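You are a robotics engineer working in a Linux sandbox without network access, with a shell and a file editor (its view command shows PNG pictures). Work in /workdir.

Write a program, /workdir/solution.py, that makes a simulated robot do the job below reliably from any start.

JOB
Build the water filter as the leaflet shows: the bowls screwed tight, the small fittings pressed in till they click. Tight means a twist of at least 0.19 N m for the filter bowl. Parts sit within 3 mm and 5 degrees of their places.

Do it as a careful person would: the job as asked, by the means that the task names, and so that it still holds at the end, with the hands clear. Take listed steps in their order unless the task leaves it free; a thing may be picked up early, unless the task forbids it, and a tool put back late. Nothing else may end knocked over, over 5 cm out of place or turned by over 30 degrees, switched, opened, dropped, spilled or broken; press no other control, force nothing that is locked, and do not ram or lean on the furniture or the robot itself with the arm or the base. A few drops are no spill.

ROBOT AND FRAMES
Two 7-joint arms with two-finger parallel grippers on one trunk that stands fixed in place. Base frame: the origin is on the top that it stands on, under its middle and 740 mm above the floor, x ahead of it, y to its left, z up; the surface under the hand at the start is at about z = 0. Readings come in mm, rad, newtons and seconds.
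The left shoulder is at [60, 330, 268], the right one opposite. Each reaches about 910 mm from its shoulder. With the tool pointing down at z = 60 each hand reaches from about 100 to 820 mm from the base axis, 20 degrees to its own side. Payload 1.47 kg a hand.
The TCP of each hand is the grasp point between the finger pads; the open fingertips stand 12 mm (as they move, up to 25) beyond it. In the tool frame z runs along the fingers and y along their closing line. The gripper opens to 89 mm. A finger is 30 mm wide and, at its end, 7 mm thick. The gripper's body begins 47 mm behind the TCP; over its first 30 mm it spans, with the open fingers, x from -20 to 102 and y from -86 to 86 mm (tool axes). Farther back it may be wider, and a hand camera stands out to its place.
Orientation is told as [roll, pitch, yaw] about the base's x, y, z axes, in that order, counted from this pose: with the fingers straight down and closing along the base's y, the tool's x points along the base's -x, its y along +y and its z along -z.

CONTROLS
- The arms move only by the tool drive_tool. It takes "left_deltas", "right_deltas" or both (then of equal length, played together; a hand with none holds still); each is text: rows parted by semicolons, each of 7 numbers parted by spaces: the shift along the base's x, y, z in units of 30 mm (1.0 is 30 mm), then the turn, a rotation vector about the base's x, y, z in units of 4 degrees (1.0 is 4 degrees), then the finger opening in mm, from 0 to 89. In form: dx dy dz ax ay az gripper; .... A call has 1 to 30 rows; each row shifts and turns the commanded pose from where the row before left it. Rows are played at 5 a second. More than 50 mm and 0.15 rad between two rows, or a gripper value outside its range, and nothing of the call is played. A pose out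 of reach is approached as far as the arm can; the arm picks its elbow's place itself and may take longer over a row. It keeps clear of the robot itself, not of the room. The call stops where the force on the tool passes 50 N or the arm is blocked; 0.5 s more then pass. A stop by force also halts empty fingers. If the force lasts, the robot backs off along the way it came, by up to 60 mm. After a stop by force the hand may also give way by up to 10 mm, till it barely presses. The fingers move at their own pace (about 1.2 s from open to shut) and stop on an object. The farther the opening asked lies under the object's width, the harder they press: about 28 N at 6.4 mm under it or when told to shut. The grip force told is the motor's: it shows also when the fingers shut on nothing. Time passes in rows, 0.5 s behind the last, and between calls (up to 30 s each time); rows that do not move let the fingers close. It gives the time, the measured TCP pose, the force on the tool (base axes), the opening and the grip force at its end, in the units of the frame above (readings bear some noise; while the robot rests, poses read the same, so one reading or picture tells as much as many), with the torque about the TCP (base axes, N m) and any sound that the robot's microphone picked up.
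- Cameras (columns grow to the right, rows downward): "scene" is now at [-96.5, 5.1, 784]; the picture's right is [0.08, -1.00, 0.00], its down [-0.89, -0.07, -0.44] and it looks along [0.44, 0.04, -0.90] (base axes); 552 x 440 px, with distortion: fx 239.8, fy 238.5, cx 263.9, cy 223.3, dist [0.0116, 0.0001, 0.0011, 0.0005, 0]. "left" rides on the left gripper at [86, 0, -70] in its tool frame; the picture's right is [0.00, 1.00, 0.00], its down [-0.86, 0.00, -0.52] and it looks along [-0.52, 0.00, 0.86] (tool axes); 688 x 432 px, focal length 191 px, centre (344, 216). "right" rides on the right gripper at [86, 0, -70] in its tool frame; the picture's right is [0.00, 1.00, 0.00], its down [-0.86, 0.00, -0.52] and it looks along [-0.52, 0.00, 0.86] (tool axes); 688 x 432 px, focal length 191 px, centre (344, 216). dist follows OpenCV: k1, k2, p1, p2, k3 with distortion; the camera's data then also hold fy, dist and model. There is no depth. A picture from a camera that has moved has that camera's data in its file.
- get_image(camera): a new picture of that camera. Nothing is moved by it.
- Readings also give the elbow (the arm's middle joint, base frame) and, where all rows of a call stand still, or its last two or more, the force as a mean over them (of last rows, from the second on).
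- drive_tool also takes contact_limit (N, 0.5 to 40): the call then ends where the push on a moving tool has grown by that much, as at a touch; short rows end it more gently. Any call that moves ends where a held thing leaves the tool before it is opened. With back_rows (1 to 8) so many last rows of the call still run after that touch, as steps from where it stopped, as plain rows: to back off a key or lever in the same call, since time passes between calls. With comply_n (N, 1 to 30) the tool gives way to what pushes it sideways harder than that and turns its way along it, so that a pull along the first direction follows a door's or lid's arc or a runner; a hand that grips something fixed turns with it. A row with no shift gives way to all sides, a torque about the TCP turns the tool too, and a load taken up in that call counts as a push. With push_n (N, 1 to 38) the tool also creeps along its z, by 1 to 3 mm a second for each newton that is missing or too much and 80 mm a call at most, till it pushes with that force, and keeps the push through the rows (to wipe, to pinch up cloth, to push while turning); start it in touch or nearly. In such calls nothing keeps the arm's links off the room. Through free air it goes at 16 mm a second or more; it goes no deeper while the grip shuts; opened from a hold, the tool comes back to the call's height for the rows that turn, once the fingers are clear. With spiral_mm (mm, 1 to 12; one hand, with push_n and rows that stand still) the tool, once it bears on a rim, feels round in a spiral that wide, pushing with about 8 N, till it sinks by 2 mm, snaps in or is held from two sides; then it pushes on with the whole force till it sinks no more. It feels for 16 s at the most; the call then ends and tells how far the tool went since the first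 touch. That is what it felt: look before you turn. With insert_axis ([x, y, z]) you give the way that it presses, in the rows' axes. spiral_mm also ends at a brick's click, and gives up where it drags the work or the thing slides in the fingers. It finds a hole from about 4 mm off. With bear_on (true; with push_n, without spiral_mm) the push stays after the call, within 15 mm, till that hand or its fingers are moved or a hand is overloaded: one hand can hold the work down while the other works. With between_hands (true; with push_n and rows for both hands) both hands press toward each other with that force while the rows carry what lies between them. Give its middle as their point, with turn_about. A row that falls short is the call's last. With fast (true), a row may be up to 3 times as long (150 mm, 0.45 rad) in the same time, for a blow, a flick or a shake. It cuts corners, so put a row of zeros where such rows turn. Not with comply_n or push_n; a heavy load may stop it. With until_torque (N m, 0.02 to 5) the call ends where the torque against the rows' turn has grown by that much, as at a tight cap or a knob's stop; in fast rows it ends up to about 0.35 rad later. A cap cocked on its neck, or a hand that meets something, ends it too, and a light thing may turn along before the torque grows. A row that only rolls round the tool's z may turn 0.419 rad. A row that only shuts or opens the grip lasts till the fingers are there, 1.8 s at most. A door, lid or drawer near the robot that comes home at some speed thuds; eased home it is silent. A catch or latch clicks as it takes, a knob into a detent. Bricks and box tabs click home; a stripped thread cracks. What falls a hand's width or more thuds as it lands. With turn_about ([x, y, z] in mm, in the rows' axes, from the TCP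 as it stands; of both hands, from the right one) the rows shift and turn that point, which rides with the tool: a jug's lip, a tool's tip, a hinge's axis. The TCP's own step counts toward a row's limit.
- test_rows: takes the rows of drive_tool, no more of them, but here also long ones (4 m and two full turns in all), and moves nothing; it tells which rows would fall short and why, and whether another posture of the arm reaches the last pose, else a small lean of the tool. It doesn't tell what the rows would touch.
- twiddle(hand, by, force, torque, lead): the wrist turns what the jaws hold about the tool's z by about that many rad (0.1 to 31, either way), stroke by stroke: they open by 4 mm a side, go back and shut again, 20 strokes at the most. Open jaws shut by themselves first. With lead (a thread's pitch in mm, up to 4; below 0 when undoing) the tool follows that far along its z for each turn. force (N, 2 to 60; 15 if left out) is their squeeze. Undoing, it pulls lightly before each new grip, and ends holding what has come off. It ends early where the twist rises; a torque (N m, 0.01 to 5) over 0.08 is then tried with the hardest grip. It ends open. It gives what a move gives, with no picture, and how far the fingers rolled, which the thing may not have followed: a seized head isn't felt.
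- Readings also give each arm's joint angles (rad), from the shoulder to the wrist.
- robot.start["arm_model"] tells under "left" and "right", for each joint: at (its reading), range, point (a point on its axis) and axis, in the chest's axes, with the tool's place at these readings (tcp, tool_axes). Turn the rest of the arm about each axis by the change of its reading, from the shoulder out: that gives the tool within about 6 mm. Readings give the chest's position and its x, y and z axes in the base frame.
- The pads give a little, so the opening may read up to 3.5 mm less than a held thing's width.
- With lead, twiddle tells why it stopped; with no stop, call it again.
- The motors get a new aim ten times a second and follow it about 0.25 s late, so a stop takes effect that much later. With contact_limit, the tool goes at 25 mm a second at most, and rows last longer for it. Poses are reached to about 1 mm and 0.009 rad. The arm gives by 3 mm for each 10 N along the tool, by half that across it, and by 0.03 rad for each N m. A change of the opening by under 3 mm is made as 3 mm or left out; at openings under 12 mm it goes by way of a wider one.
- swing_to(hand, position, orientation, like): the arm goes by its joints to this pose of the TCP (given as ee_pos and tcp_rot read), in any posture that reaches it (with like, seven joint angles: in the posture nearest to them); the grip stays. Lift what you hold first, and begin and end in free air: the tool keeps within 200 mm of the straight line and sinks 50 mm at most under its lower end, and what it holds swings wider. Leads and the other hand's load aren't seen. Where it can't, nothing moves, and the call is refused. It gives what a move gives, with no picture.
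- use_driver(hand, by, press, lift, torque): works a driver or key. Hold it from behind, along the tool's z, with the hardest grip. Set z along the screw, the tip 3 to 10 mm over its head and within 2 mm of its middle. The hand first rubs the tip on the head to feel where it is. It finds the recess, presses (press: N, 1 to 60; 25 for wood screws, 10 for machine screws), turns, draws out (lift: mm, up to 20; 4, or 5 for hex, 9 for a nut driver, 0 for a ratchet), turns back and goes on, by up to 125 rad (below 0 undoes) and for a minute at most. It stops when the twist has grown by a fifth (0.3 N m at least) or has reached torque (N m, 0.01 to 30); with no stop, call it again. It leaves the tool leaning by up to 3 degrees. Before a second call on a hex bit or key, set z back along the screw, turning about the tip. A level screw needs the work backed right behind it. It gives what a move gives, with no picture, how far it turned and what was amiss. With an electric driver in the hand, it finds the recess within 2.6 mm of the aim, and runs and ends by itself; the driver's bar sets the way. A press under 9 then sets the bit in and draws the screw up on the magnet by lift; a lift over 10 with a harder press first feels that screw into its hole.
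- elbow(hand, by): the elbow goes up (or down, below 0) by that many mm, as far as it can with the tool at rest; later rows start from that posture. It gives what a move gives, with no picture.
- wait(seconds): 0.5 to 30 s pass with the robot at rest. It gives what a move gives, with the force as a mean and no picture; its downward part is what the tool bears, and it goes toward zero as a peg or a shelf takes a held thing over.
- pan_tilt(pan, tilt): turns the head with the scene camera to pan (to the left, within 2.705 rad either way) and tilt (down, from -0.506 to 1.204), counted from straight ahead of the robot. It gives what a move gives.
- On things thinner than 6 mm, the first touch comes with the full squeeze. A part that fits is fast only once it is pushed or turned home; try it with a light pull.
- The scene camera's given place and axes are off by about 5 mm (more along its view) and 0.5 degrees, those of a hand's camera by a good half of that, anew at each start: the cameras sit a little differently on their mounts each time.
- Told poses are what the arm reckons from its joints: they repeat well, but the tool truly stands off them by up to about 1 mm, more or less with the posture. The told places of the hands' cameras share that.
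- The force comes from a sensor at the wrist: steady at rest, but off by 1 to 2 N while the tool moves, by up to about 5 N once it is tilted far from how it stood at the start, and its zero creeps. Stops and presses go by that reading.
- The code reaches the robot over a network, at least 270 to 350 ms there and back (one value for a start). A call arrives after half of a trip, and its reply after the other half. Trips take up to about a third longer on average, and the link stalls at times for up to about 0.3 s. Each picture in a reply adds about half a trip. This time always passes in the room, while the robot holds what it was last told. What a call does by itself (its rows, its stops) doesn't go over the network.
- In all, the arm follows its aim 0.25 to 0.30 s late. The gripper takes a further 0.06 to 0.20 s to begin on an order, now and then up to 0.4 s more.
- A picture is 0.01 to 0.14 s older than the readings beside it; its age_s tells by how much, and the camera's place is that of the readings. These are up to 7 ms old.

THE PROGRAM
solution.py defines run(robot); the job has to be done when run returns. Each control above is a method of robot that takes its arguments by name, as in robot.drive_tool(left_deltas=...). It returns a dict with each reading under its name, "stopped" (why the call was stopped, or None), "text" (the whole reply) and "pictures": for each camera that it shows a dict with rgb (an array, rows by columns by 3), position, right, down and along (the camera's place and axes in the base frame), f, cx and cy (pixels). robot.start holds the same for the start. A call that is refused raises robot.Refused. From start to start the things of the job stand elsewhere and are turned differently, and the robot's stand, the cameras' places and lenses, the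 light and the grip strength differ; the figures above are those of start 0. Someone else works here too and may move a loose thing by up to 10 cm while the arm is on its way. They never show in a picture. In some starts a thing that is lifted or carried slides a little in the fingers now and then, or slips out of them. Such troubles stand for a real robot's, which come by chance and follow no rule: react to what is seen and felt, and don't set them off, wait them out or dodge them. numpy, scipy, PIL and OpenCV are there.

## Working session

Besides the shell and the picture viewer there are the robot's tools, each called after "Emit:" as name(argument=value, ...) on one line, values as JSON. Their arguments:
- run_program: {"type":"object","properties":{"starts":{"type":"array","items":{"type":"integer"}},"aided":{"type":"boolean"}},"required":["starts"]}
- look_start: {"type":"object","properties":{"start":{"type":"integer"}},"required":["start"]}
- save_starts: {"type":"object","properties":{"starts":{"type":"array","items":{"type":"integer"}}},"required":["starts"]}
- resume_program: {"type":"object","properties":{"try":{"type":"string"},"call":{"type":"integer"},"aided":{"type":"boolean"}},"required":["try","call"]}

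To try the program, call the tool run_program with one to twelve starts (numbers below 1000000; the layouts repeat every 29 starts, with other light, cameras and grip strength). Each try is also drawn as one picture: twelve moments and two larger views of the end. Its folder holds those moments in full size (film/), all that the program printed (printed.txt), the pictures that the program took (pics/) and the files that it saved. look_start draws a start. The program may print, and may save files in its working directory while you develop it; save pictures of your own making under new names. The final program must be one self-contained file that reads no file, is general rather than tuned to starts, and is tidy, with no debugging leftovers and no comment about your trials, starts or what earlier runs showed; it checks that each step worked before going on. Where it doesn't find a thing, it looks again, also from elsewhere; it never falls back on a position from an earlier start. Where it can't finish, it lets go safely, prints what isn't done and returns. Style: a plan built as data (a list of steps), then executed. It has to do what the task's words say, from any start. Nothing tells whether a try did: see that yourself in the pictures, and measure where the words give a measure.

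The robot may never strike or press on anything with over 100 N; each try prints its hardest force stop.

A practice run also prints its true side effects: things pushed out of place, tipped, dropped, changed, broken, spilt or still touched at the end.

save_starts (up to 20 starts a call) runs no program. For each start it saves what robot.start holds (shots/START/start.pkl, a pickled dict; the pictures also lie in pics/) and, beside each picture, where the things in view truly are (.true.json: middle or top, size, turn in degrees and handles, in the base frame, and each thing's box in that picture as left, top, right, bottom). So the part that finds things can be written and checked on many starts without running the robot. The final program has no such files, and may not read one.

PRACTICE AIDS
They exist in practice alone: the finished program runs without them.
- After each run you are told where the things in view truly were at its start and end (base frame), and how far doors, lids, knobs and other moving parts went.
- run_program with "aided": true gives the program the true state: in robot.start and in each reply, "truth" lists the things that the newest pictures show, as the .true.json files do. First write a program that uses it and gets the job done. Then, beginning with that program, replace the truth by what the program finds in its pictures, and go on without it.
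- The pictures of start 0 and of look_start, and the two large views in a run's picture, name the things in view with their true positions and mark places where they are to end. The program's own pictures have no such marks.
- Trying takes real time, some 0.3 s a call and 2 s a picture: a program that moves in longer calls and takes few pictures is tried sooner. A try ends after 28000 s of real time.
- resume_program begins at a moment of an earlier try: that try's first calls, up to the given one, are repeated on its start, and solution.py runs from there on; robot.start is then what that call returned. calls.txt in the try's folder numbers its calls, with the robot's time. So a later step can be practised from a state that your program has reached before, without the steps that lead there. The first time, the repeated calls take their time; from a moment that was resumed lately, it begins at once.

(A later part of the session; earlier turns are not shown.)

Emit:
run_program(starts=[30,32,34,37,50,51,55,56], aided=true)

```text
start 30: the program ran to its end; ended at 1459 s after 632 calls; force stops 0; side effects: none; picture: runs/017_start30/film.png
truly, at the start (base frame, mm): white cartridge middle [250.0, -222.0, 44.0], turned -140.0 degrees; black cartridge middle [220.0, 240.0, 44.0], turned -48.0 degrees; orange cartridge middle [170.0, -350.0, 17.0], turned 170.0 degrees; filter bowl middle [403.0, 224.0, 36.0], turned -132.0 degrees; filter bowl middle [358.0, -155.0, 57.0], turned -90.0 degrees; filter bowl middle [306.0, -293.0, 36.0], turned -90.0 degrees; filter spout middle [403.0, -77.0, 76.0], turned 0.0 degrees; inlet elbow middle [323.0, 296.0, 16.0], turned 146.0 degrees; flush stopper middle [308.0, 364.0, 17.0], turned -166.0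 degrees; flow knob middle [350.0, -22.0, 19.0], turned 144.0 degrees; water filter leaflet middle [567.0, 134.0, 133.0], turned -88.0 degrees; filter base middle [246.0, 35.0, 39.0], turned -90.0 degrees; beige work board middle [308.0, 35.0, 12.0], turned -90.0 degrees
truly, at the end (base frame, mm): white cartridge middle [246.0, 122.0, 88.0], turned -135.0 degrees; black cartridge middle [247.0, 38.0, 88.0], turned -49.0 degrees; orange cartridge middle [247.0, -48.0, 88.0], turned 5.0 degrees; filter bowl middle [247.0, 37.0, 89.0], turned 4.0 degrees; filter bowl middle [247.0, 122.0, 89.0], turned -80.0 degrees; filter bowl middle [247.0, -48.0, 89.0], turned -3.0 degrees; filter spout middle [410.0, -79.0, 76.0], turned 14.0 degrees; inlet elbow middle [403.0, -10.0, 16.0], turned 21.0 degrees; flush stopper middle [225.0, 176.0, 58.0], turned -154.0 degrees; flow knob middle [336.0, -215.0, 19.0], turned 164.0 degrees; beige work board middle [309.0, 34.0, 12.0], turned -90.0 degrees; water filter leaflet middle [567.0, 134.0, 133.0], turned -88.0 degrees; filter base middle [247.0, 34.0, 39.0], turned -90.0 degrees
Trying again: the orange cartridge is not where it was.
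Trying again: the inlet elbow is not where it was.
Trying again: the inlet elbow is not where it was.
Trying again: the inlet elbow is not where it was.
Trying again: the inlet elbow is not where it was.
[632] ABORT too many troubles

start 32: the program ran to its end; ended at 1170 s after 534 calls; force stops 0; side effects: none; picture: runs/017_start32/film.png
truly, at the start (base frame, mm): white cartridge middle [135.0, -147.0, 18.0], turned 96.0 degrees; black cartridge middle [139.0, 410.0, 17.0], turned -107.0 degrees; orange cartridge middle [306.0, -179.0, 44.0], turned 136.0 degrees; filter bowl middle [406.0, 329.0, 36.0], turned -28.0 degrees; filter bowl middle [404.0, -76.0, 36.0], turned 140.0 degrees; filter bowl middle [421.0, -191.0, 37.0], turned -90.0 degrees; filter spout middle [403.0, 23.0, 76.0], turned 0.0 degrees; inlet elbow middle [251.0, 379.0, 16.0], turned 31.0 degrees; flow knob middle [343.0, 53.0, 19.0], turned 90.0 degrees; filter base middle [246.0, 135.0, 39.0], turned -90.0 degrees; beige work board middle [308.0, 135.0, 12.0], turned -90.0 degrees; water filter leaflet middle [595.0, 71.0, 133.0], turned -88.0 degrees
truly, at the end (base frame, mm): white cartridge middle [246.0, 224.0, 88.0], turned 29.0 degrees; black cartridge middle [246.0, 139.0, 88.0], turned -89.0 degrees; orange cartridge middle [245.0, 53.0, 88.0], turned 135.0 degrees; filter bowl middle [246.0, 223.0, 89.0], turned 55.0 degrees; filter bowl middle [246.0, 138.0, 89.0], turned 29.0 degrees; filter bowl middle [246.0, 53.0, 89.0], turned -45.0 degrees; filter spout middle [244.0, -4.0, 109.0], turned -92.0 degrees; inlet elbow middle [258.0, 277.0, 62.0], turned -90.0 degrees; flush stopper middle [224.0, 277.0, 58.0], turned 14.0 degrees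; flow knob middle [222.0, -5.0, 57.0], turned -29.0 degrees
The filter is built.
[534] END t1170 cpu67 real2061 rss261

start 34: the program ran to its end; ended at 1295 s after 630 calls; force stops 0; side effects: none; picture: runs/017_start34/film.png
truly, at the start (base frame, mm): white cartridge middle [262.0, -184.0, 44.0], turned 171.0 degrees; black cartridge middle [279.0, 287.0, 44.0], turned 167.0 degrees; orange cartridge middle [127.0, -242.0, 17.0], turned 87.0 degrees; filter bowl middle [341.0, 206.0, 36.0], turned -101.0 degrees; filter bowl middle [365.0, -163.0, 36.0], turned 96.0 degrees; filter bowl middle [362.0, -269.0, 36.0], turned -76.0 degrees; filter spout middle [403.0, -77.0, 76.0], turned 0.0 degrees; inlet elbow middle [395.0, 294.0, 16.0], turned 88.0 degrees; flush stopper middle [461.0, 366.0, 9.0], turned 5.0 degrees; flow knob middle [359.0, 79.0, 19.0], turned 149.0 degrees; water filter leaflet middle [595.0, 61.0, 133.0], turned -91.0 degrees; filter base middle [246.0, 35.0, 39.0], turned -90.0 degrees; beige work board middle [308.0, 35.0, 12.0], turned -90.0 degrees
truly, at the end (base frame, mm): white cartridge middle [245.0, 122.0, 88.0], turned 171.0 degrees; black cartridge middle [245.0, 38.0, 88.0], turned 167.0 degrees; orange cartridge middle [244.0, -48.0, 88.0], turned 57.0 degrees; filter bowl middle [245.0, 38.0, 89.0], turned -106.0 degrees; filter bowl middle [245.0, 123.0, 89.0], turned 0.0 degrees; filter bowl middle [244.0, -47.0, 89.0], turned -10.0 degrees; filter spout middle [242.0, -105.0, 109.0], turned -91.0 degrees; inlet elbow middle [258.0, 176.0, 62.0], turned -90.0 degrees; flush stopper middle [224.0, 177.0, 58.0], turned -117.0 degrees; flow knob middle [220.0, -105.0, 57.0], turned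 153.0 degrees
Trying again: the bowl is not where it was.
Trying again: the left hand has lost what it held.
The filter is built.
[630] END t1294 cpu93 real2210 rss308

start 37: the program ran to its end; ended at 1378 s after 635 calls; force stops 0; side effects: none; picture: runs/017_start37/film.png
truly, at the start (base frame, mm): white cartridge middle [119.0, -208.0, 17.0], turned 90.0 degrees; black cartridge middle [314.0, 284.0, 44.0], turned 83.0 degrees; orange cartridge middle [247.0, -293.0, 44.0], turned 75.0 degrees; filter bowl middle [391.0, 214.0, 36.0], turned -45.0 degrees; filter bowl middle [267.0, -182.0, 36.0], turned -26.0 degrees; filter bowl middle [437.0, -289.0, 35.0], turned -18.0 degrees; filter spout middle [403.0, -77.0, 76.0], turned 0.0 degrees; inlet elbow middle [169.0, 232.0, 12.0], turned 168.0 degrees; flush stopper middle [361.0, 360.0, 18.0], turned 113.0 degrees; flow knob middle [424.0, 12.0, 19.0], turned 116.0 degrees; water filter leaflet middle [593.0, 42.0, 133.0], turned -91.0 degrees; filter base middle [246.0, 35.0, 39.0], turned -90.0 degrees; beige work board middle [308.0, 35.0, 12.0], turned -90.0 degrees
truly, at the end (base frame, mm): white cartridge middle [246.0, 123.0, 88.0], turned -165.0 degrees; black cartridge middle [246.0, 38.0, 88.0], turned 84.0 degrees; orange cartridge middle [246.0, -46.0, 88.0], turned 76.0 degrees; filter bowl middle [246.0, 38.0, 89.0], turned 9.0 degrees; filter bowl middle [246.0, 123.0, 89.0], turned 9.0 degrees; filter bowl middle [246.0, -47.0, 89.0], turned -35.0 degrees; filter spout middle [244.0, -106.0, 109.0], turned -89.0 degrees; inlet elbow middle [258.0, 177.0, 62.0], turned -90.0 degrees; flush stopper middle [224.0, 177.0, 58.0], turned 36.0 degrees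; flow knob middle [222.0, -105.0, 57.0], turned 117.0 degrees
Trying again: the spout does not go in.
The filter is built.
[635] END t1378 cpu92 real2354 rss271

start 50: the program ran to its end; ended at 1504 s after 689 calls; force stops 0; side effects: none; picture: runs/017_start50/film.png
truly, at the start (base frame, mm): white cartridge middle [445.0, -276.0, 17.0], turned 90.0 degrees; black cartridge middle [129.0, 187.0, 44.0], turned 47.0 degrees; orange cartridge middle [347.0, -325.0, 44.0], turned 89.0 degrees; filter bowl middle [295.0, -62.0, 36.0], turned -108.0 degrees; filter bowl middle [308.0, -205.0, 57.0], turned -90.0 degrees; filter bowl middle [283.0, -361.0, 34.0], turned -31.0 degrees; filter spout middle [353.0, -127.0, 76.0], turned 0.0 degrees; inlet elbow middle [154.0, 262.0, 16.0], turned 94.0 degrees; flush stopper middle [306.0, 336.0, 16.0], turned 123.0 degrees; flow knob middle [373.0, 71.0, 19.0], turned 83.0 degrees; water filter leaflet middle [544.0, 51.0, 133.0], turned -82.0 degrees; filter base middle [196.0, -15.0, 39.0], turned -90.0 degrees; beige work board middle [258.0, -15.0, 12.0], turned -90.0 degrees
truly, at the end (base frame, mm): white cartridge middle [196.0, 73.0, 88.0], turned -46.0 degrees; black cartridge middle [196.0, -11.0, 88.0], turned 61.0 degrees; orange cartridge middle [197.0, -96.0, 88.0], turned 118.0 degrees; filter bowl middle [197.0, -11.0, 89.0], turned 11.0 degrees; filter bowl middle [197.0, 74.0, 89.0], turned -83.0 degrees; filter bowl middle [197.0, -96.0, 89.0], turned -87.0 degrees; filter spout middle [348.0, -131.0, 75.0], turned -9.0 degrees; inlet elbow middle [209.0, 128.0, 62.0], turned -90.0 degrees; flush stopper middle [175.0, 128.0, 58.0], turned -83.0 degrees;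 flow knob middle [173.0, -154.0, 57.0], turned 89.0 degrees; water filter leaflet middle [544.0, 51.0, 133.0], turned -82.0 degrees
Trying again: the spout does not go in.
Trying again: the spout is not where it was.
Trying again: no way to take the spout was found.
Trying again: no way to take the spout was found.
Trying again: no way to take the spout was found.
[689] ABORT too many troubles

start 51: the program ran to its end; ended at 1526 s after 675 calls; force stops 0; side effects: none; picture: runs/017_start51/film.png
truly, at the start (base frame, mm): white cartridge middle [75.0, -98.0, 17.0], turned 0.0 degrees; black cartridge middle [274.0, 214.0, 44.0], turned -5.0 degrees; orange cartridge middle [240.0, -337.0, 44.0], turned 173.0 degrees; filter bowl middle [346.0, 138.0, 36.0], turned 145.0 degrees; filter bowl middle [307.0, 55.0, 36.0], turned -94.0 degrees; filter bowl middle [176.0, -301.0, 36.0], turned -90.0 degrees; filter spout middle [353.0, -127.0, 76.0], turned 0.0 degrees; inlet elbow middle [308.0, 260.0, 30.0], turned -90.0 degrees; flush stopper middle [322.0, 376.0, 10.0], turned 91.0 degrees; flow knob middle [291.0, -134.0, 19.0], turned -118.0 degrees; water filter leaflet middle [532.0, 35.0, 133.0], turned -83.0 degrees; beige work board middle [258.0, -15.0, 12.0], turned -90.0 degrees; filter base middle [196.0, -15.0, 39.0], turned -90.0 degrees
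truly, at the end (base frame, mm): white cartridge middle [197.0, 73.0, 88.0], turned 150.0 degrees; black cartridge middle [196.0, -11.0, 88.0], turned -5.0 degrees; orange cartridge middle [195.0, -96.0, 88.0], turned 171.0 degrees; filter bowl middle [196.0, 74.0, 89.0], turned 54.0 degrees; filter bowl middle [196.0, -11.0, 89.0], turned 4.0 degrees; filter bowl middle [196.0, -96.0, 89.0], turned -15.0 degrees; filter spout middle [194.0, -154.0, 109.0], turned -90.0 degrees; inlet elbow middle [209.0, 128.0, 62.0], turned -91.0 degrees; flush stopper middle [175.0, 128.0, 58.0], turned 14.0 degrees; flow knob middle [172.0, -154.0, 57.0], turned -62.0 degrees
Trying again: the spout does not go in.
Trying again: the spout is not where it was.
The filter is built.
[675] END t1526 cpu146 real2641 rss276

start 55: the program ran to its end; ended at 1592 s after 701 calls; force stops 0; side effects: none; picture: runs/017_start55/film.png
truly, at the start (base frame, mm): white cartridge middle [216.0, -237.0, 44.0], turned -24.0 degrees; black cartridge middle [127.0, 256.0, 18.0], turned 89.0 degrees; orange cartridge middle [486.0, -253.0, 17.0], turned -94.0 degrees; filter bowl middle [269.0, 255.0, 36.0], turned 35.0 degrees; filter bowl middle [299.0, -173.0, 36.0], turned 167.0 degrees; filter bowl middle [304.0, -264.0, 36.0], turned -159.0 degrees; filter spout middle [403.0, -77.0, 76.0], turned 0.0 degrees; inlet elbow middle [187.0, 290.0, 16.0], turned -167.0 degrees; flush stopper middle [387.0, 380.0, 10.0], turned 164.0 degrees; flow knob middle [336.0, 138.0, 19.0], turned 94.0 degrees; water filter leaflet middle [587.0, 34.0, 133.0], turned -91.0 degrees; beige work board middle [308.0, 35.0, 12.0], turned -90.0 degrees; filter base middle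 [246.0, 35.0, 39.0], turned -90.0 degrees
truly, at the end (base frame, mm): white cartridge middle [243.0, 124.0, 88.0], turned -26.0 degrees; black cartridge middle [239.0, 39.0, 88.0], turned 145.0 degrees; orange cartridge middle [236.0, -46.0, 88.0], turned -116.0 degrees; filter bowl middle [239.0, 39.0, 89.0], turned 8.0 degrees; filter bowl middle [235.0, -46.0, 89.0], turned -34.0 degrees; filter bowl middle [242.0, 124.0, 89.0], turned 96.0 degrees; filter spout middle [232.0, -104.0, 109.0], turned -93.0 degrees; inlet elbow middle [257.0, 177.0, 62.0], turned -91.0 degrees; flush stopper middle [223.0, 179.0, 58.0], turned -155.0 degrees; flow knob middle [209.0, -103.0, 57.0], turned 7.0 degrees
Trying again: the black cartridge has not stayed in its place.
Trying again: the base or the board is not where it was.
The filter is built.
[701] END t1592 cpu191 real2797 rss217

start 56: the program ran to its end; ended at 1184 s after 525 calls; force stops 0; side effects: none; picture: runs/017_start56/film.png
truly, at the start (base frame, mm): white cartridge middle [281.0, -130.0, 44.0], turned 138.0 degrees; black cartridge middle [203.0, 359.0, 44.0], turned -180.0 degrees; orange cartridge middle [130.0, -231.0, 17.0], turned 41.0 degrees; filter bowl middle [358.0, 156.0, 36.0], turned 10.0 degrees; filter bowl middle [358.0, -55.0, 57.0], turned -90.0 degrees; filter bowl middle [419.0, -156.0, 36.0], turned -1.0 degrees; filter spout middle [403.0, 23.0, 76.0], turned 0.0 degrees; inlet elbow middle [440.0, 402.0, 12.0], turned 33.0 degrees; flush stopper middle [292.0, 415.0, 18.0], turned -2.0 degrees; flow knob middle [423.0, 208.0, 19.0], turned 164.0 degrees; filter base middle [246.0, 135.0, 39.0], turned -90.0 degrees; water filter leaflet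 middle [553.0, 116.0, 133.0], turned -90.0 degrees; beige work board middle [308.0, 135.0, 12.0], turned -90.0 degrees
truly, at the end (base frame, mm): white cartridge middle [246.0, 223.0, 88.0], turned 123.0 degrees; black cartridge middle [246.0, 138.0, 88.0], turned 175.0 degrees; orange cartridge middle [246.0, 53.0, 88.0], turned 60.0 degrees; filter bowl middle [246.0, 53.0, 89.0], turned -27.0 degrees; filter bowl middle [246.0, 138.0, 89.0], turned -76.0 degrees; filter bowl middle [246.0, 223.0, 89.0], turned 0.0 degrees; filter spout middle [245.0, -5.0, 109.0], turned -91.0 degrees; inlet elbow middle [258.0, 276.0, 62.0], turned -89.0 degrees; flush stopper middle [224.0, 277.0, 58.0], turned 64.0 degrees; flow knob middle [222.0, -5.0, 57.0], turned -150.0 degrees
The filter is built.
[525] END t1184 cpu70 real2119 rss276
```

```bash
cd /workdir; for s in 37 50 51; do echo == $s; sed -n '/MOVE spout/,$p' runs/017_start$s/brief.txt | grep -v "sight" | cut -c1-150 | sed -E 's/ +/ /g' | head -24; done
```

```text
== 37
[492] MOVE spout left 4>0@168 cam up w 9.5 [403. -49. 10.] -> [ 267. -105. 42.] final t1076 cpu64
[496] recheck 0.86/190 [-2.3 5.5 -0. ][ 0.6 -0.9 -3.7] err[ 0.2 8.5 -0.4] tilt5/8
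[500] recheck 0.87/194 [-0.3 0.5 -0.1][ 0.5 -0.1 -1. ] err[-0.1 9. -0.5] tilt5/8
[503] grip gap 9.9 off [-0.6 -0.4 0.7] F [-0.7 0.5 0. ]
[507] in_hand 0.60/263 [0.3 0.2 0.7][ 0. 0.6 -0. ] err[ 9.1 0.4 -2. ] tilt0/2
[510] in_hand 0.63/263 [0.5 0. 0.5][ 0. 0.7 -0. ] err[ 9.8 1.1 -1.8] tilt0/2
[512] down [ 0.6 -1. 12.3] F [-1. 0.5 0.3] gap 9.9 []
[513] spiral [-1. -5. -1.9] F [-0.9 0.5 -0.2] gap 9.9 []
[514] press [ 1. -4.2 -5.4] F [-2.8 2.4 21.6] gap 9.9 []
[517] in_hand 0.66/260 [ 0.9 -0.1 0.7][ 0.1 0.7 -0. ] err[14. -0.4 -8.2] tilt1/3
[520] in_hand 0.59/263 [-1.3 -0.1 0.2][-0. -0.7 0. ] err[11.5 -0.2 -8.9] tilt2/4
[522] down [-0.4 0.4 -6.1] F [-1. 0.1 0.2] gap 9.9 []
[525] in_hand 0.59/261 [-1.6 0.1 0.3][-0. -0.7 -0. ] err[ 9.9 0.3 -8.3] tilt1/3
[528] in_hand 0.58/263 [1.8 0.1 0.7][ 0. 1.3 -0. ] err[14.2 -0.1 -8.5] tilt2/3
[530] down [-0.3 -0.7 -6.1] F [-0.7 0.4 0.1] gap 9.9 []
[537] TROUBLE the spout does not go in
[577] SURVEY 8 base [246.1 34.7 7.9] leaflet True | spout err[ 1. 1.2 -1.3] tilt93/93
[577] MOVE spout right 41>52@-75 cam up w 9.5 [421. -58. 19.] -> [404. -50. 10.] via t1248 cpu89
[580] recheck 0.55/184 [-1. 0.7 -0.2][1.2 0.8 0.4] err[ 0. 1.9 -1.5] tilt94/93
[584] recheck 0.68/189 [-0.3 -1.4 -0.3][ 1.7 1.1 -0.7] err[0.2 0.9 0.6] tilt97/93
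[587] grip gap 9.9 off [ 0.3 -0.6 0.3] F [0. 0.7 0.1]
[592] in_hand 0.61/226 [-0. -0.4 0. ][0. 0.1 0. ] err[ 0.9 -1.8 -1.1] tilt0/1
[595] in_hand 0.57/221 [ 0.1 -0.4 0.5][0. 0.3 0. ] err[ 0.4 -1.4 -2.2] tilt0/1
[597] down [ 0.2 0.7 -0.3] F [0.1 0.4 0.2] gap 9.9 []
== 50
[496] MOVE spout left 2>0@-74 cam up w 9.5 [ 353. -100. 9.] -> [ 219. -154. 42.] final t1066 cpu69
[500] recheck 0.78/193 [-3.6 1.9 -0.2][-1.1 -1.4 -3.3] err[0.1 6. 0.4] tilt1/8
[504] recheck 0.78/214 [-0.1 0.5 -0.3][-0.8 0.1 -0. ] err[0.4 6.9 1.1] tilt1/8
[507] grip gap 9.9 off [ 0.3 0.3 -0. ] F [-0.3 -0.9 0.4]
[511] in_hand 0.78/283 [-0.5 0.2 0.6][ 0. 0.9 -0.1] err[6.8 0.2 1.5] tilt1/8
[514] in_hand 0.75/285 [0.1 0.1 0.6][ 0.1 1.2 -0.1] err[8.1 0.3 1.2] tilt0/7
[516] down [0.3 0.2 1.6] F [ 1.4 -1.4 0.3] gap 9.9 []
[517] press [ 2.2 -2.4 -6.2] F [ 1.2 5.2 21.9] gap 9.9 []
[520] in_hand 0.68/280 [ 1.1 -0.5 1.2][0. 1.2 0. ] err[ 8.6 -1.7 -6.2] tilt1/6
[523] in_hand 0.59/283 [-1.4 -0.5 0.4][ 0. -0.6 0. ] err[ 5.7 -2.3 -4.8] tilt2/6
[525] down [ 0.6 -0.3 3.8] F [-0.2 -1.2 -0.4] gap 9.9 []
[526] press [ 2.2 -2.3 -6.9] F [-1.3 5. 21.5] gap 10.2 []
[529] in_hand 0.76/239 [ 1. -0.2 0.1][-0. 0.3 0.1] err[ 8. -2.5 -5.4] tilt0/6
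[532] in_hand 0.65/261 [-0.4 -0.2 0.5][ 0. -0.7 0.1] err[ 7. -2.1 -6.5] tilt1/6
[534] down [ 0.1 0.1 -5.8] F [ 0.5 -1.2 0.9] gap 9.9 []
[541] TROUBLE the spout does not go in
[581] SURVEY 8 base [196.8 -14.5 8. ] leaflet True | spout err[ 13.4 85.7 -72.6] tilt86/9
[581] MOVE spout right 0>0@-57 cam up w 0.0 [382. 22. -5.] -> [382. 82. -5.] via t1231 cpu106
[585] recheck 0.32/41 [-5.9 3.2 -0. ][ 0.8 -0. 3.9] err[ 7.4 88.9 -72.7] tilt86/9
[589] recheck 0.16/34 [ 1.4 3.2 -0. ][-0. 0.3 -8.7] err[ 8.9 92.1 -72.7] tilt86/9
[589] TROUBLE the spout is not where it was
[628] SURVEY 8 base [196.7 -14.3 8. ] leaflet True | spout err[226.1 9.9 -67. ] tilt93/9
[628] TROUBLE no way to take the spout was found
[659] SURVEY 8 base [196.8 -14.3 8. ] leaflet True | spout err[223.6 10.3 -67.7] tilt102/9
== 51
[415] MOVE spout left 4>0@-38 cam up w 9.5 [353. -99. 10.] -> [ 218. -154. 42.] final t942 cpu56
[419] recheck 0.84/194 [-2.1 6.3 -0.1][ 0.6 -0.7 -1.7] err[-0.3 10. -0.5] tilt5/8
[423] recheck 0.87/209 [-0. 0.9 -0.1][-0.5 -0.1 -0.6] err[-0.3 10.9 -0.6] tilt4/8
[426] grip gap 9.9 off [0.3 0.1 0.9] F [-0.3 0.3 -0.2]
[430] in_hand 0.51/271 [ 0.1 -0.2 1.5][ 0. 0. -0.] err[10.6 0.8 -3.8] tilt0/2
[433] in_hand 0.60/281 [ 1.1 -0.3 1.4][ 0. 0.5 -0. ] err[11.2 0.7 -3.3] tilt1/3
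[435] down [ 0.4 -0.3 9.8] F [-1.1 0.7 0.1] gap 9.9 []
[436] spiral [0.5 0.5 8.8] F [-1.4 -0.7 7.3] gap 9.9 []
[437] press [ 2.4 -2.6 -7.8] F [-1.8 3.3 25.3] gap 9.9 []
[440] in_hand 0.54/279 [-0.1 0.1 -0.1][ 0. 0.5 -0.1] err[ 13.3 0.4 -22.1] tilt1/1
[443] in_hand 0.48/282 [ 0.6 0.1 -0. ][ 0.1 1.1 -0.1] err[ 13.3 0.8 -22.4] tilt1/1
[445] down [ 0.5 -0.8 -7.6] F [-1. 0.5 2.2] gap 9.9 []
[448] in_hand 0.51/282 [ 0.6 -0.1 -0.3][ 0.1 0.9 -0. ] err[ 13.8 0.8 -22. ] tilt1/1
[451] in_hand 0.51/281 [-2.1 -0.1 -0.7][ 0.1 -0.9 -0.1] err[ 11.1 0.3 -21.7] tilt2/2
[453] down [ 0.5 0.4 -6.9] F [-0.9 1.4 2.5] gap 9.9 []
[460] TROUBLE the spout does not go in
[499] SURVEY 8 base [195.4 -14.2 7.9] leaflet True | spout err[-83. 470.6 -17.1] tilt89/93
[499] MOVE spout right 20>20@-112 cam low w 0.0 [313. 312. -3.] -> [336. 367. -3.] via t1118 cpu101
[503] recheck 0.00/0 [0. 0. 0.][0. 0. 0.] err[-83. 470.6 -17.1] tilt89/93
[507] recheck 0.00/0 [0. 0. 0.][0. 0. 0.] err[-83. 470.6 -17.1] tilt89/93
[550] SURVEY 8 base [195.6 -14.3 8. ] leaflet True | spout err[ 1.1 1.1 -0.8] tilt93/93
[550] MOVE spout left 33>60@75 cam low w 9.5 [ 343. -109. 20.] -> [318. 261. 9.] via t1245 cpu122
[555] recheck 0.76/256 [-0.5 -0.6 -0.3][ 0.1 0.2 -0.5] err[ 0.6 0.5 -1.2] tilt93/93
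[559] recheck 0.83/353 [ 0.3 0.5 -0.1][ 0.7 -0.3 0.2] err[ 0.8 0.9 -1. ] tilt94/93
```

```bash
cd /workdir; wc -l src/*.py; ls runs | tail -20
```

```text
   287 src/a_geom.py
   205 src/b_robot.py
   126 src/c_parts.py
   239 src/d_vision.py
   143 src/e_motion.py
   166 src/f_bench.py
   259 src/g_plan.py
   339 src/h_work.py
    99 src/i_job.py
  1863 total
014_start1
014_start22
014_start3
014_start4
014_start6
015_start0
015_start1
015_start2
016_start0
016_start1
016_start2
016_start3
017_start30
017_start32
017_start34
017_start37
017_start50
017_start51
017_start55
017_start56
```

```bash
cd /workdir; cat runs/017_start30/brief.txt | cut -c1-220 | tail -70
```

```text
[349]   recheck  0.93/221 [ 0.1 -0.2  0.5][-0.  -0.   0.1] err[0.2 0.5 0.1] tilt101/100
[352]   grip gap 56.4 off [-0.6  0.7 -0.9] F [0.  0.7 0.3]
[357]   in_hand 0.66/380 0.59/410 0.71/392 [3.4 0.2 0.9][-0.  -4.7  0. ] err[ 1.4 -0.2 -0.3] tilt5/5
[357]   sight 0.73/581 [ 2.6 -0.8  0. ][-0.   0.  -0.1]
[360]   in_hand 0.72/392 [ 0.1  0.  -0.2][-0.  -0.1  0. ] err[ 1.2 -0.6 -0.5] tilt0/1
[360]   sight 0.74/653 [ 2.6 -0.6  0. ][ 0.   0.  -0.1]
[363]   down [-0.1 -0.  -0.3] F [ 0.9 -0.9 -0.4] gap 56.0 []
[368]   sight 0.75/580 [ 2.1 -0.6 -0. ][-0.   0.  -0.2]
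[368]   confirm  0.75/298 [ 0.4 -0.1 -0.1][-0.  -0.1  0. ] err[ 1.7  0.1 -0.5] tilt0/0
[372]   top  0.75/233 [0.6 0.4 0.4][-0.1 -0.5 -0. ] err[ 1.9  0.6 -0. ] tilt1/0
[381]   stroke 5.5 False [246.9 -45.4 147.7] F [-0.9 -0.5  7.1] M 0.04
[388]   stroke 11.1 False [246.9 -45.4 142.5] F [-0.5  0.8  4. ] M 0.04
[395]   stroke 16.6 False [246.7 -46.  138.1] F [-1.4 -2.5  5.7] M 0.04
[402]   stroke 17.6 True [246.7 -46.2 135.8] F [0.1 0.  0.4] M -0.12
[405] MOVE flush stopper right 45>45@-165 cam up w 18.5 [304. 380.  17.] -> [227. 177.  42.] final t922 cpu63
[411]   recheck  0.92/62 [1.  1.  0.1][0.6 0.1 0.2] err[ 0.1 -0.3 -0. ] tilt91/89
[411]   round inlet elbow 0.91/92 [ 1.1  0.8 -0. ][ 0.2  0.2 -0.5] err[-0.1  0.3 -0.3] tilt90/90
[415]   recheck  0.82/74 [ 0.5 -0.   0.1][1.1 0.3 1.4] err[ 0.7 -0.4  0. ] tilt91/89
[418]   grip gap 18.8 off [-0.3  0.6  0.3] F [0.2 0.4 0.1]
[422]   in_hand 0.89/87 [ 0.   0.2 -0.3][ 0.   0.4 -0. ] err[ 0.5 -0.  -0.2] tilt0/0
[422]   sight 0.79/514 [-1.8  0.6 -0.8][0.  0.  0.1]
[425]   in_hand 0.86/87 [ 0.1  0.2 -0.4][ 0.   0.4 -0. ] err[ 0.6  0.1 -0.4] tilt0/0
[425]   sight 0.70/339 [-1.6  0.5 -0.5][-0.   0.   0.1]
[427]   down [-0.2 -0.4  1.5] F [-1.   0.1  1.4] gap 18.8 []
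[428]   press [-0.5  0.4  1.2] F [-1.1 -0.3  2.9] gap 18.8 []
[431]   in_hand 0.86/88 [ 0.1 -0.  -0.4][ 0.   0.6 -0. ] err[ 0.3  0.3 -0.4] tilt1/1
[431]   sight 0.73/358 [-1.6  0.5 -0.5][-0.  0.  0.]
[434]   in_hand 0.88/88 [1.4 0.1 0.2][ 0.   0.9 -0. ] err[-0.2 -0.2  0.4] tilt0/1
[434]   sight 0.73/332 [-1.   0.6 -0.5][-0.  -0.   0.1]
[436]   down [-0.5  0.5 12.3] F [-1.2  0.2  1.3] gap 18.4 []
[437]   spiral [-2.2 -1.1  1. ] F [ 6.  -1.6  5.9] gap 18.8 []
[438]   press [-1.9 -1.6 -3.8] F [-1.6  0.2  1.7] gap 18.8 ['snap']
[443]   sight 0.75/452 [-2.5 -0.9 -0. ][ 0.  0. -0.]
[443]   confirm  0.86/63 [-0.8 -0.4  0.8][0. 0. 0.] err[-1.7 -0.   1.2] tilt0/0
[443] MOVE inlet elbow right 60>30@120 cam up w 35.5 [304. 309.  16.] -> [403. -50.   9.] via t1006 cpu71
[450]   recheck  0.91/99 [1.5 0.1 0.2][ 0.2  0.8 -0.6] err[ 0.3  0.5 -0.1] tilt91/90
[454]   recheck  0.96/108 [ 0.2 -0.1  0.3][-0.7  0.8  0.1] err[ 0.5  0.4 -0. ] tilt90/90
[457]   grip gap 35.6 off [-0.1  0.4 -0.7] F [ 0.4  0.1 -0.5]
[461]   in_hand 0.82/137 [ 0.6 -0.  -0.6][ 0.   0.3 -0. ] err[ 0.9 -0.8 -0. ] tilt0/4
[461]   sight 0.91/134 [-0.1  1.3 -0. ][ 0.  -0.  -0.2]
[464]   in_hand 0.60/136 0.70/117 0.65/139 0.75/117 [ 0.8 -0.2 -3.5][ 0.1 -3.2 -0. ] err[ 1.4 -1.3 -0.6] tilt3/14
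[464]   sight 0.87/96 [ 0.8  1.  -0.3][ 0.1 -0.  -0.1]
[467]   in_hand 0.66/139 0.75/118 [ 0.2 -0.1 -0.4][ 0.1 -0.1 -0. ] err[ 1.2 -0.7 -0.7] tilt0/16
[467]   sight 0.92/96 [ 0.6  0.3 -0.2][ 0.1  0.  -0.1]
[469]   down [ 0.5  0.6 21.9] F [0.  0.3 0. ] gap 35.6 []
[470]   spiral [ -6.5   8.6 -10.4] F [-0.1  0.6  1.1] gap 35.6 []
[475]   recheck  0.35/99 [3.6 7.3 0. ][-1.7  2.1 10. ] err[ 5.1 -0.9  2.1] tilt8/46
[475] TROUBLE the inlet elbow is not where it was
[516] SURVEY 8 base [247.9  34.7   8. ] leaflet True | flow k err[0.5 1.3 0. ] tilt0/0 | inlet  err[ 1.2  0.1 -2.7] tilt77/46 | spout err[127.1  32.9 -69.1] tilt87/9
[516] MOVE inlet elbow left 14>15@-150 cam up w 15.5 [382. -26.  12.] -> [ 316. -218.   16.] via t1145 cpu103
[521]   recheck  0.41/101 [-2.3  0.7  0.1][-0.7  0.5  0.4] err[-1.   0.8 -2.6] tilt77/46
[521] TROUBLE the inlet elbow is not where it was
[560] SURVEY 8 base [247.5  34.7   8. ] leaflet True | flow k err[0.1 1.4 0. ] tilt0/0 | inlet  err[ 0.9  0.1 -5.3] tilt70/46 | spout err[132.7  29.3 -69.1] tilt92/9
[560] MOVE flow knob right 0>0@-180 cam low w 25.5 [351. -22.   8.] -> [380. 205.   8.] via t1256 cpu143
[564]   recheck  0.93/57 [ 0.4 -1.  -0. ][-0.   0.4  0. ] err[ 0.6  0.4 -0. ] tilt0/0
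[564]   round inlet elbow 0.30/107 [-0.2 -0.4  0. ][-0.3 -0.1 -0.6] err[ 0.7 -0.4 -5.3] tilt70/46
[564] TROUBLE the inlet elbow is not where it was
[602] SURVEY 8 base [247.7  34.5   8. ] leaflet True | flow k err[0.2 1.1 0. ] tilt0/0 | inlet  err[ 1.2 -0.1 -4.4] tilt68/46 | spout err[131.   29.  -69.1] tilt90/9
[602] MOVE flow knob left 0>0@-180 cam low w 25.5 [351. -22.   8.] -> [ 335. -215.    8.] via t1362 cpu182
[606]   recheck  0.93/37 [-1.4 -1.2 -0.1][0.7 0.2 0. ] err[-1.1 -0.1 -0.1] tilt1/0
[610]   recheck  0.95/63 [ 0.1 -0.8 -0.1][ 0.4  0.3 -8.7] err[-1.1 -0.9 -0.1] tilt1/0
[613]   grip gap 26.0 off [-0.9  0.2  0.1] F [-0.1 -0.2  0.6]
[617]   in_hand 0.88/75 [-0.7 -0.   0.8][ 0.  -0.9  0. ] err[-1.  -0.2 -1. ] tilt1/1
[620]   in_hand 0.90/75 [-0.2 -0.1  0.4][-0.  -0.6 -0. ] err[-0.1 -0.2 -0.4] tilt0/1
[622]   down [ 0.2 -0.4 -0.1] F [ 0.4 -0.6  0.5] gap 26.0 []
[627]   recheck  0.95/55 [-0.1  0.3 -0.2][ 0.9 -0.3  5.9] err[ 0.  -0.1 -0.3] tilt1/0
[627] MOVE inlet elbow left 40>40@90 cam low w 0.0 [382. -27.   9.] -> [322. -27.   9.] via t1434 cpu199
[632]   recheck  0.14/103 [-0.5  1.1 -0. ][-0.1 -0.1 -4.9] err[  0.7 -19.   -2.5] tilt68/90
[632] TROUBLE the inlet elbow is not where it was
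[632] ABORT too many troubles
```

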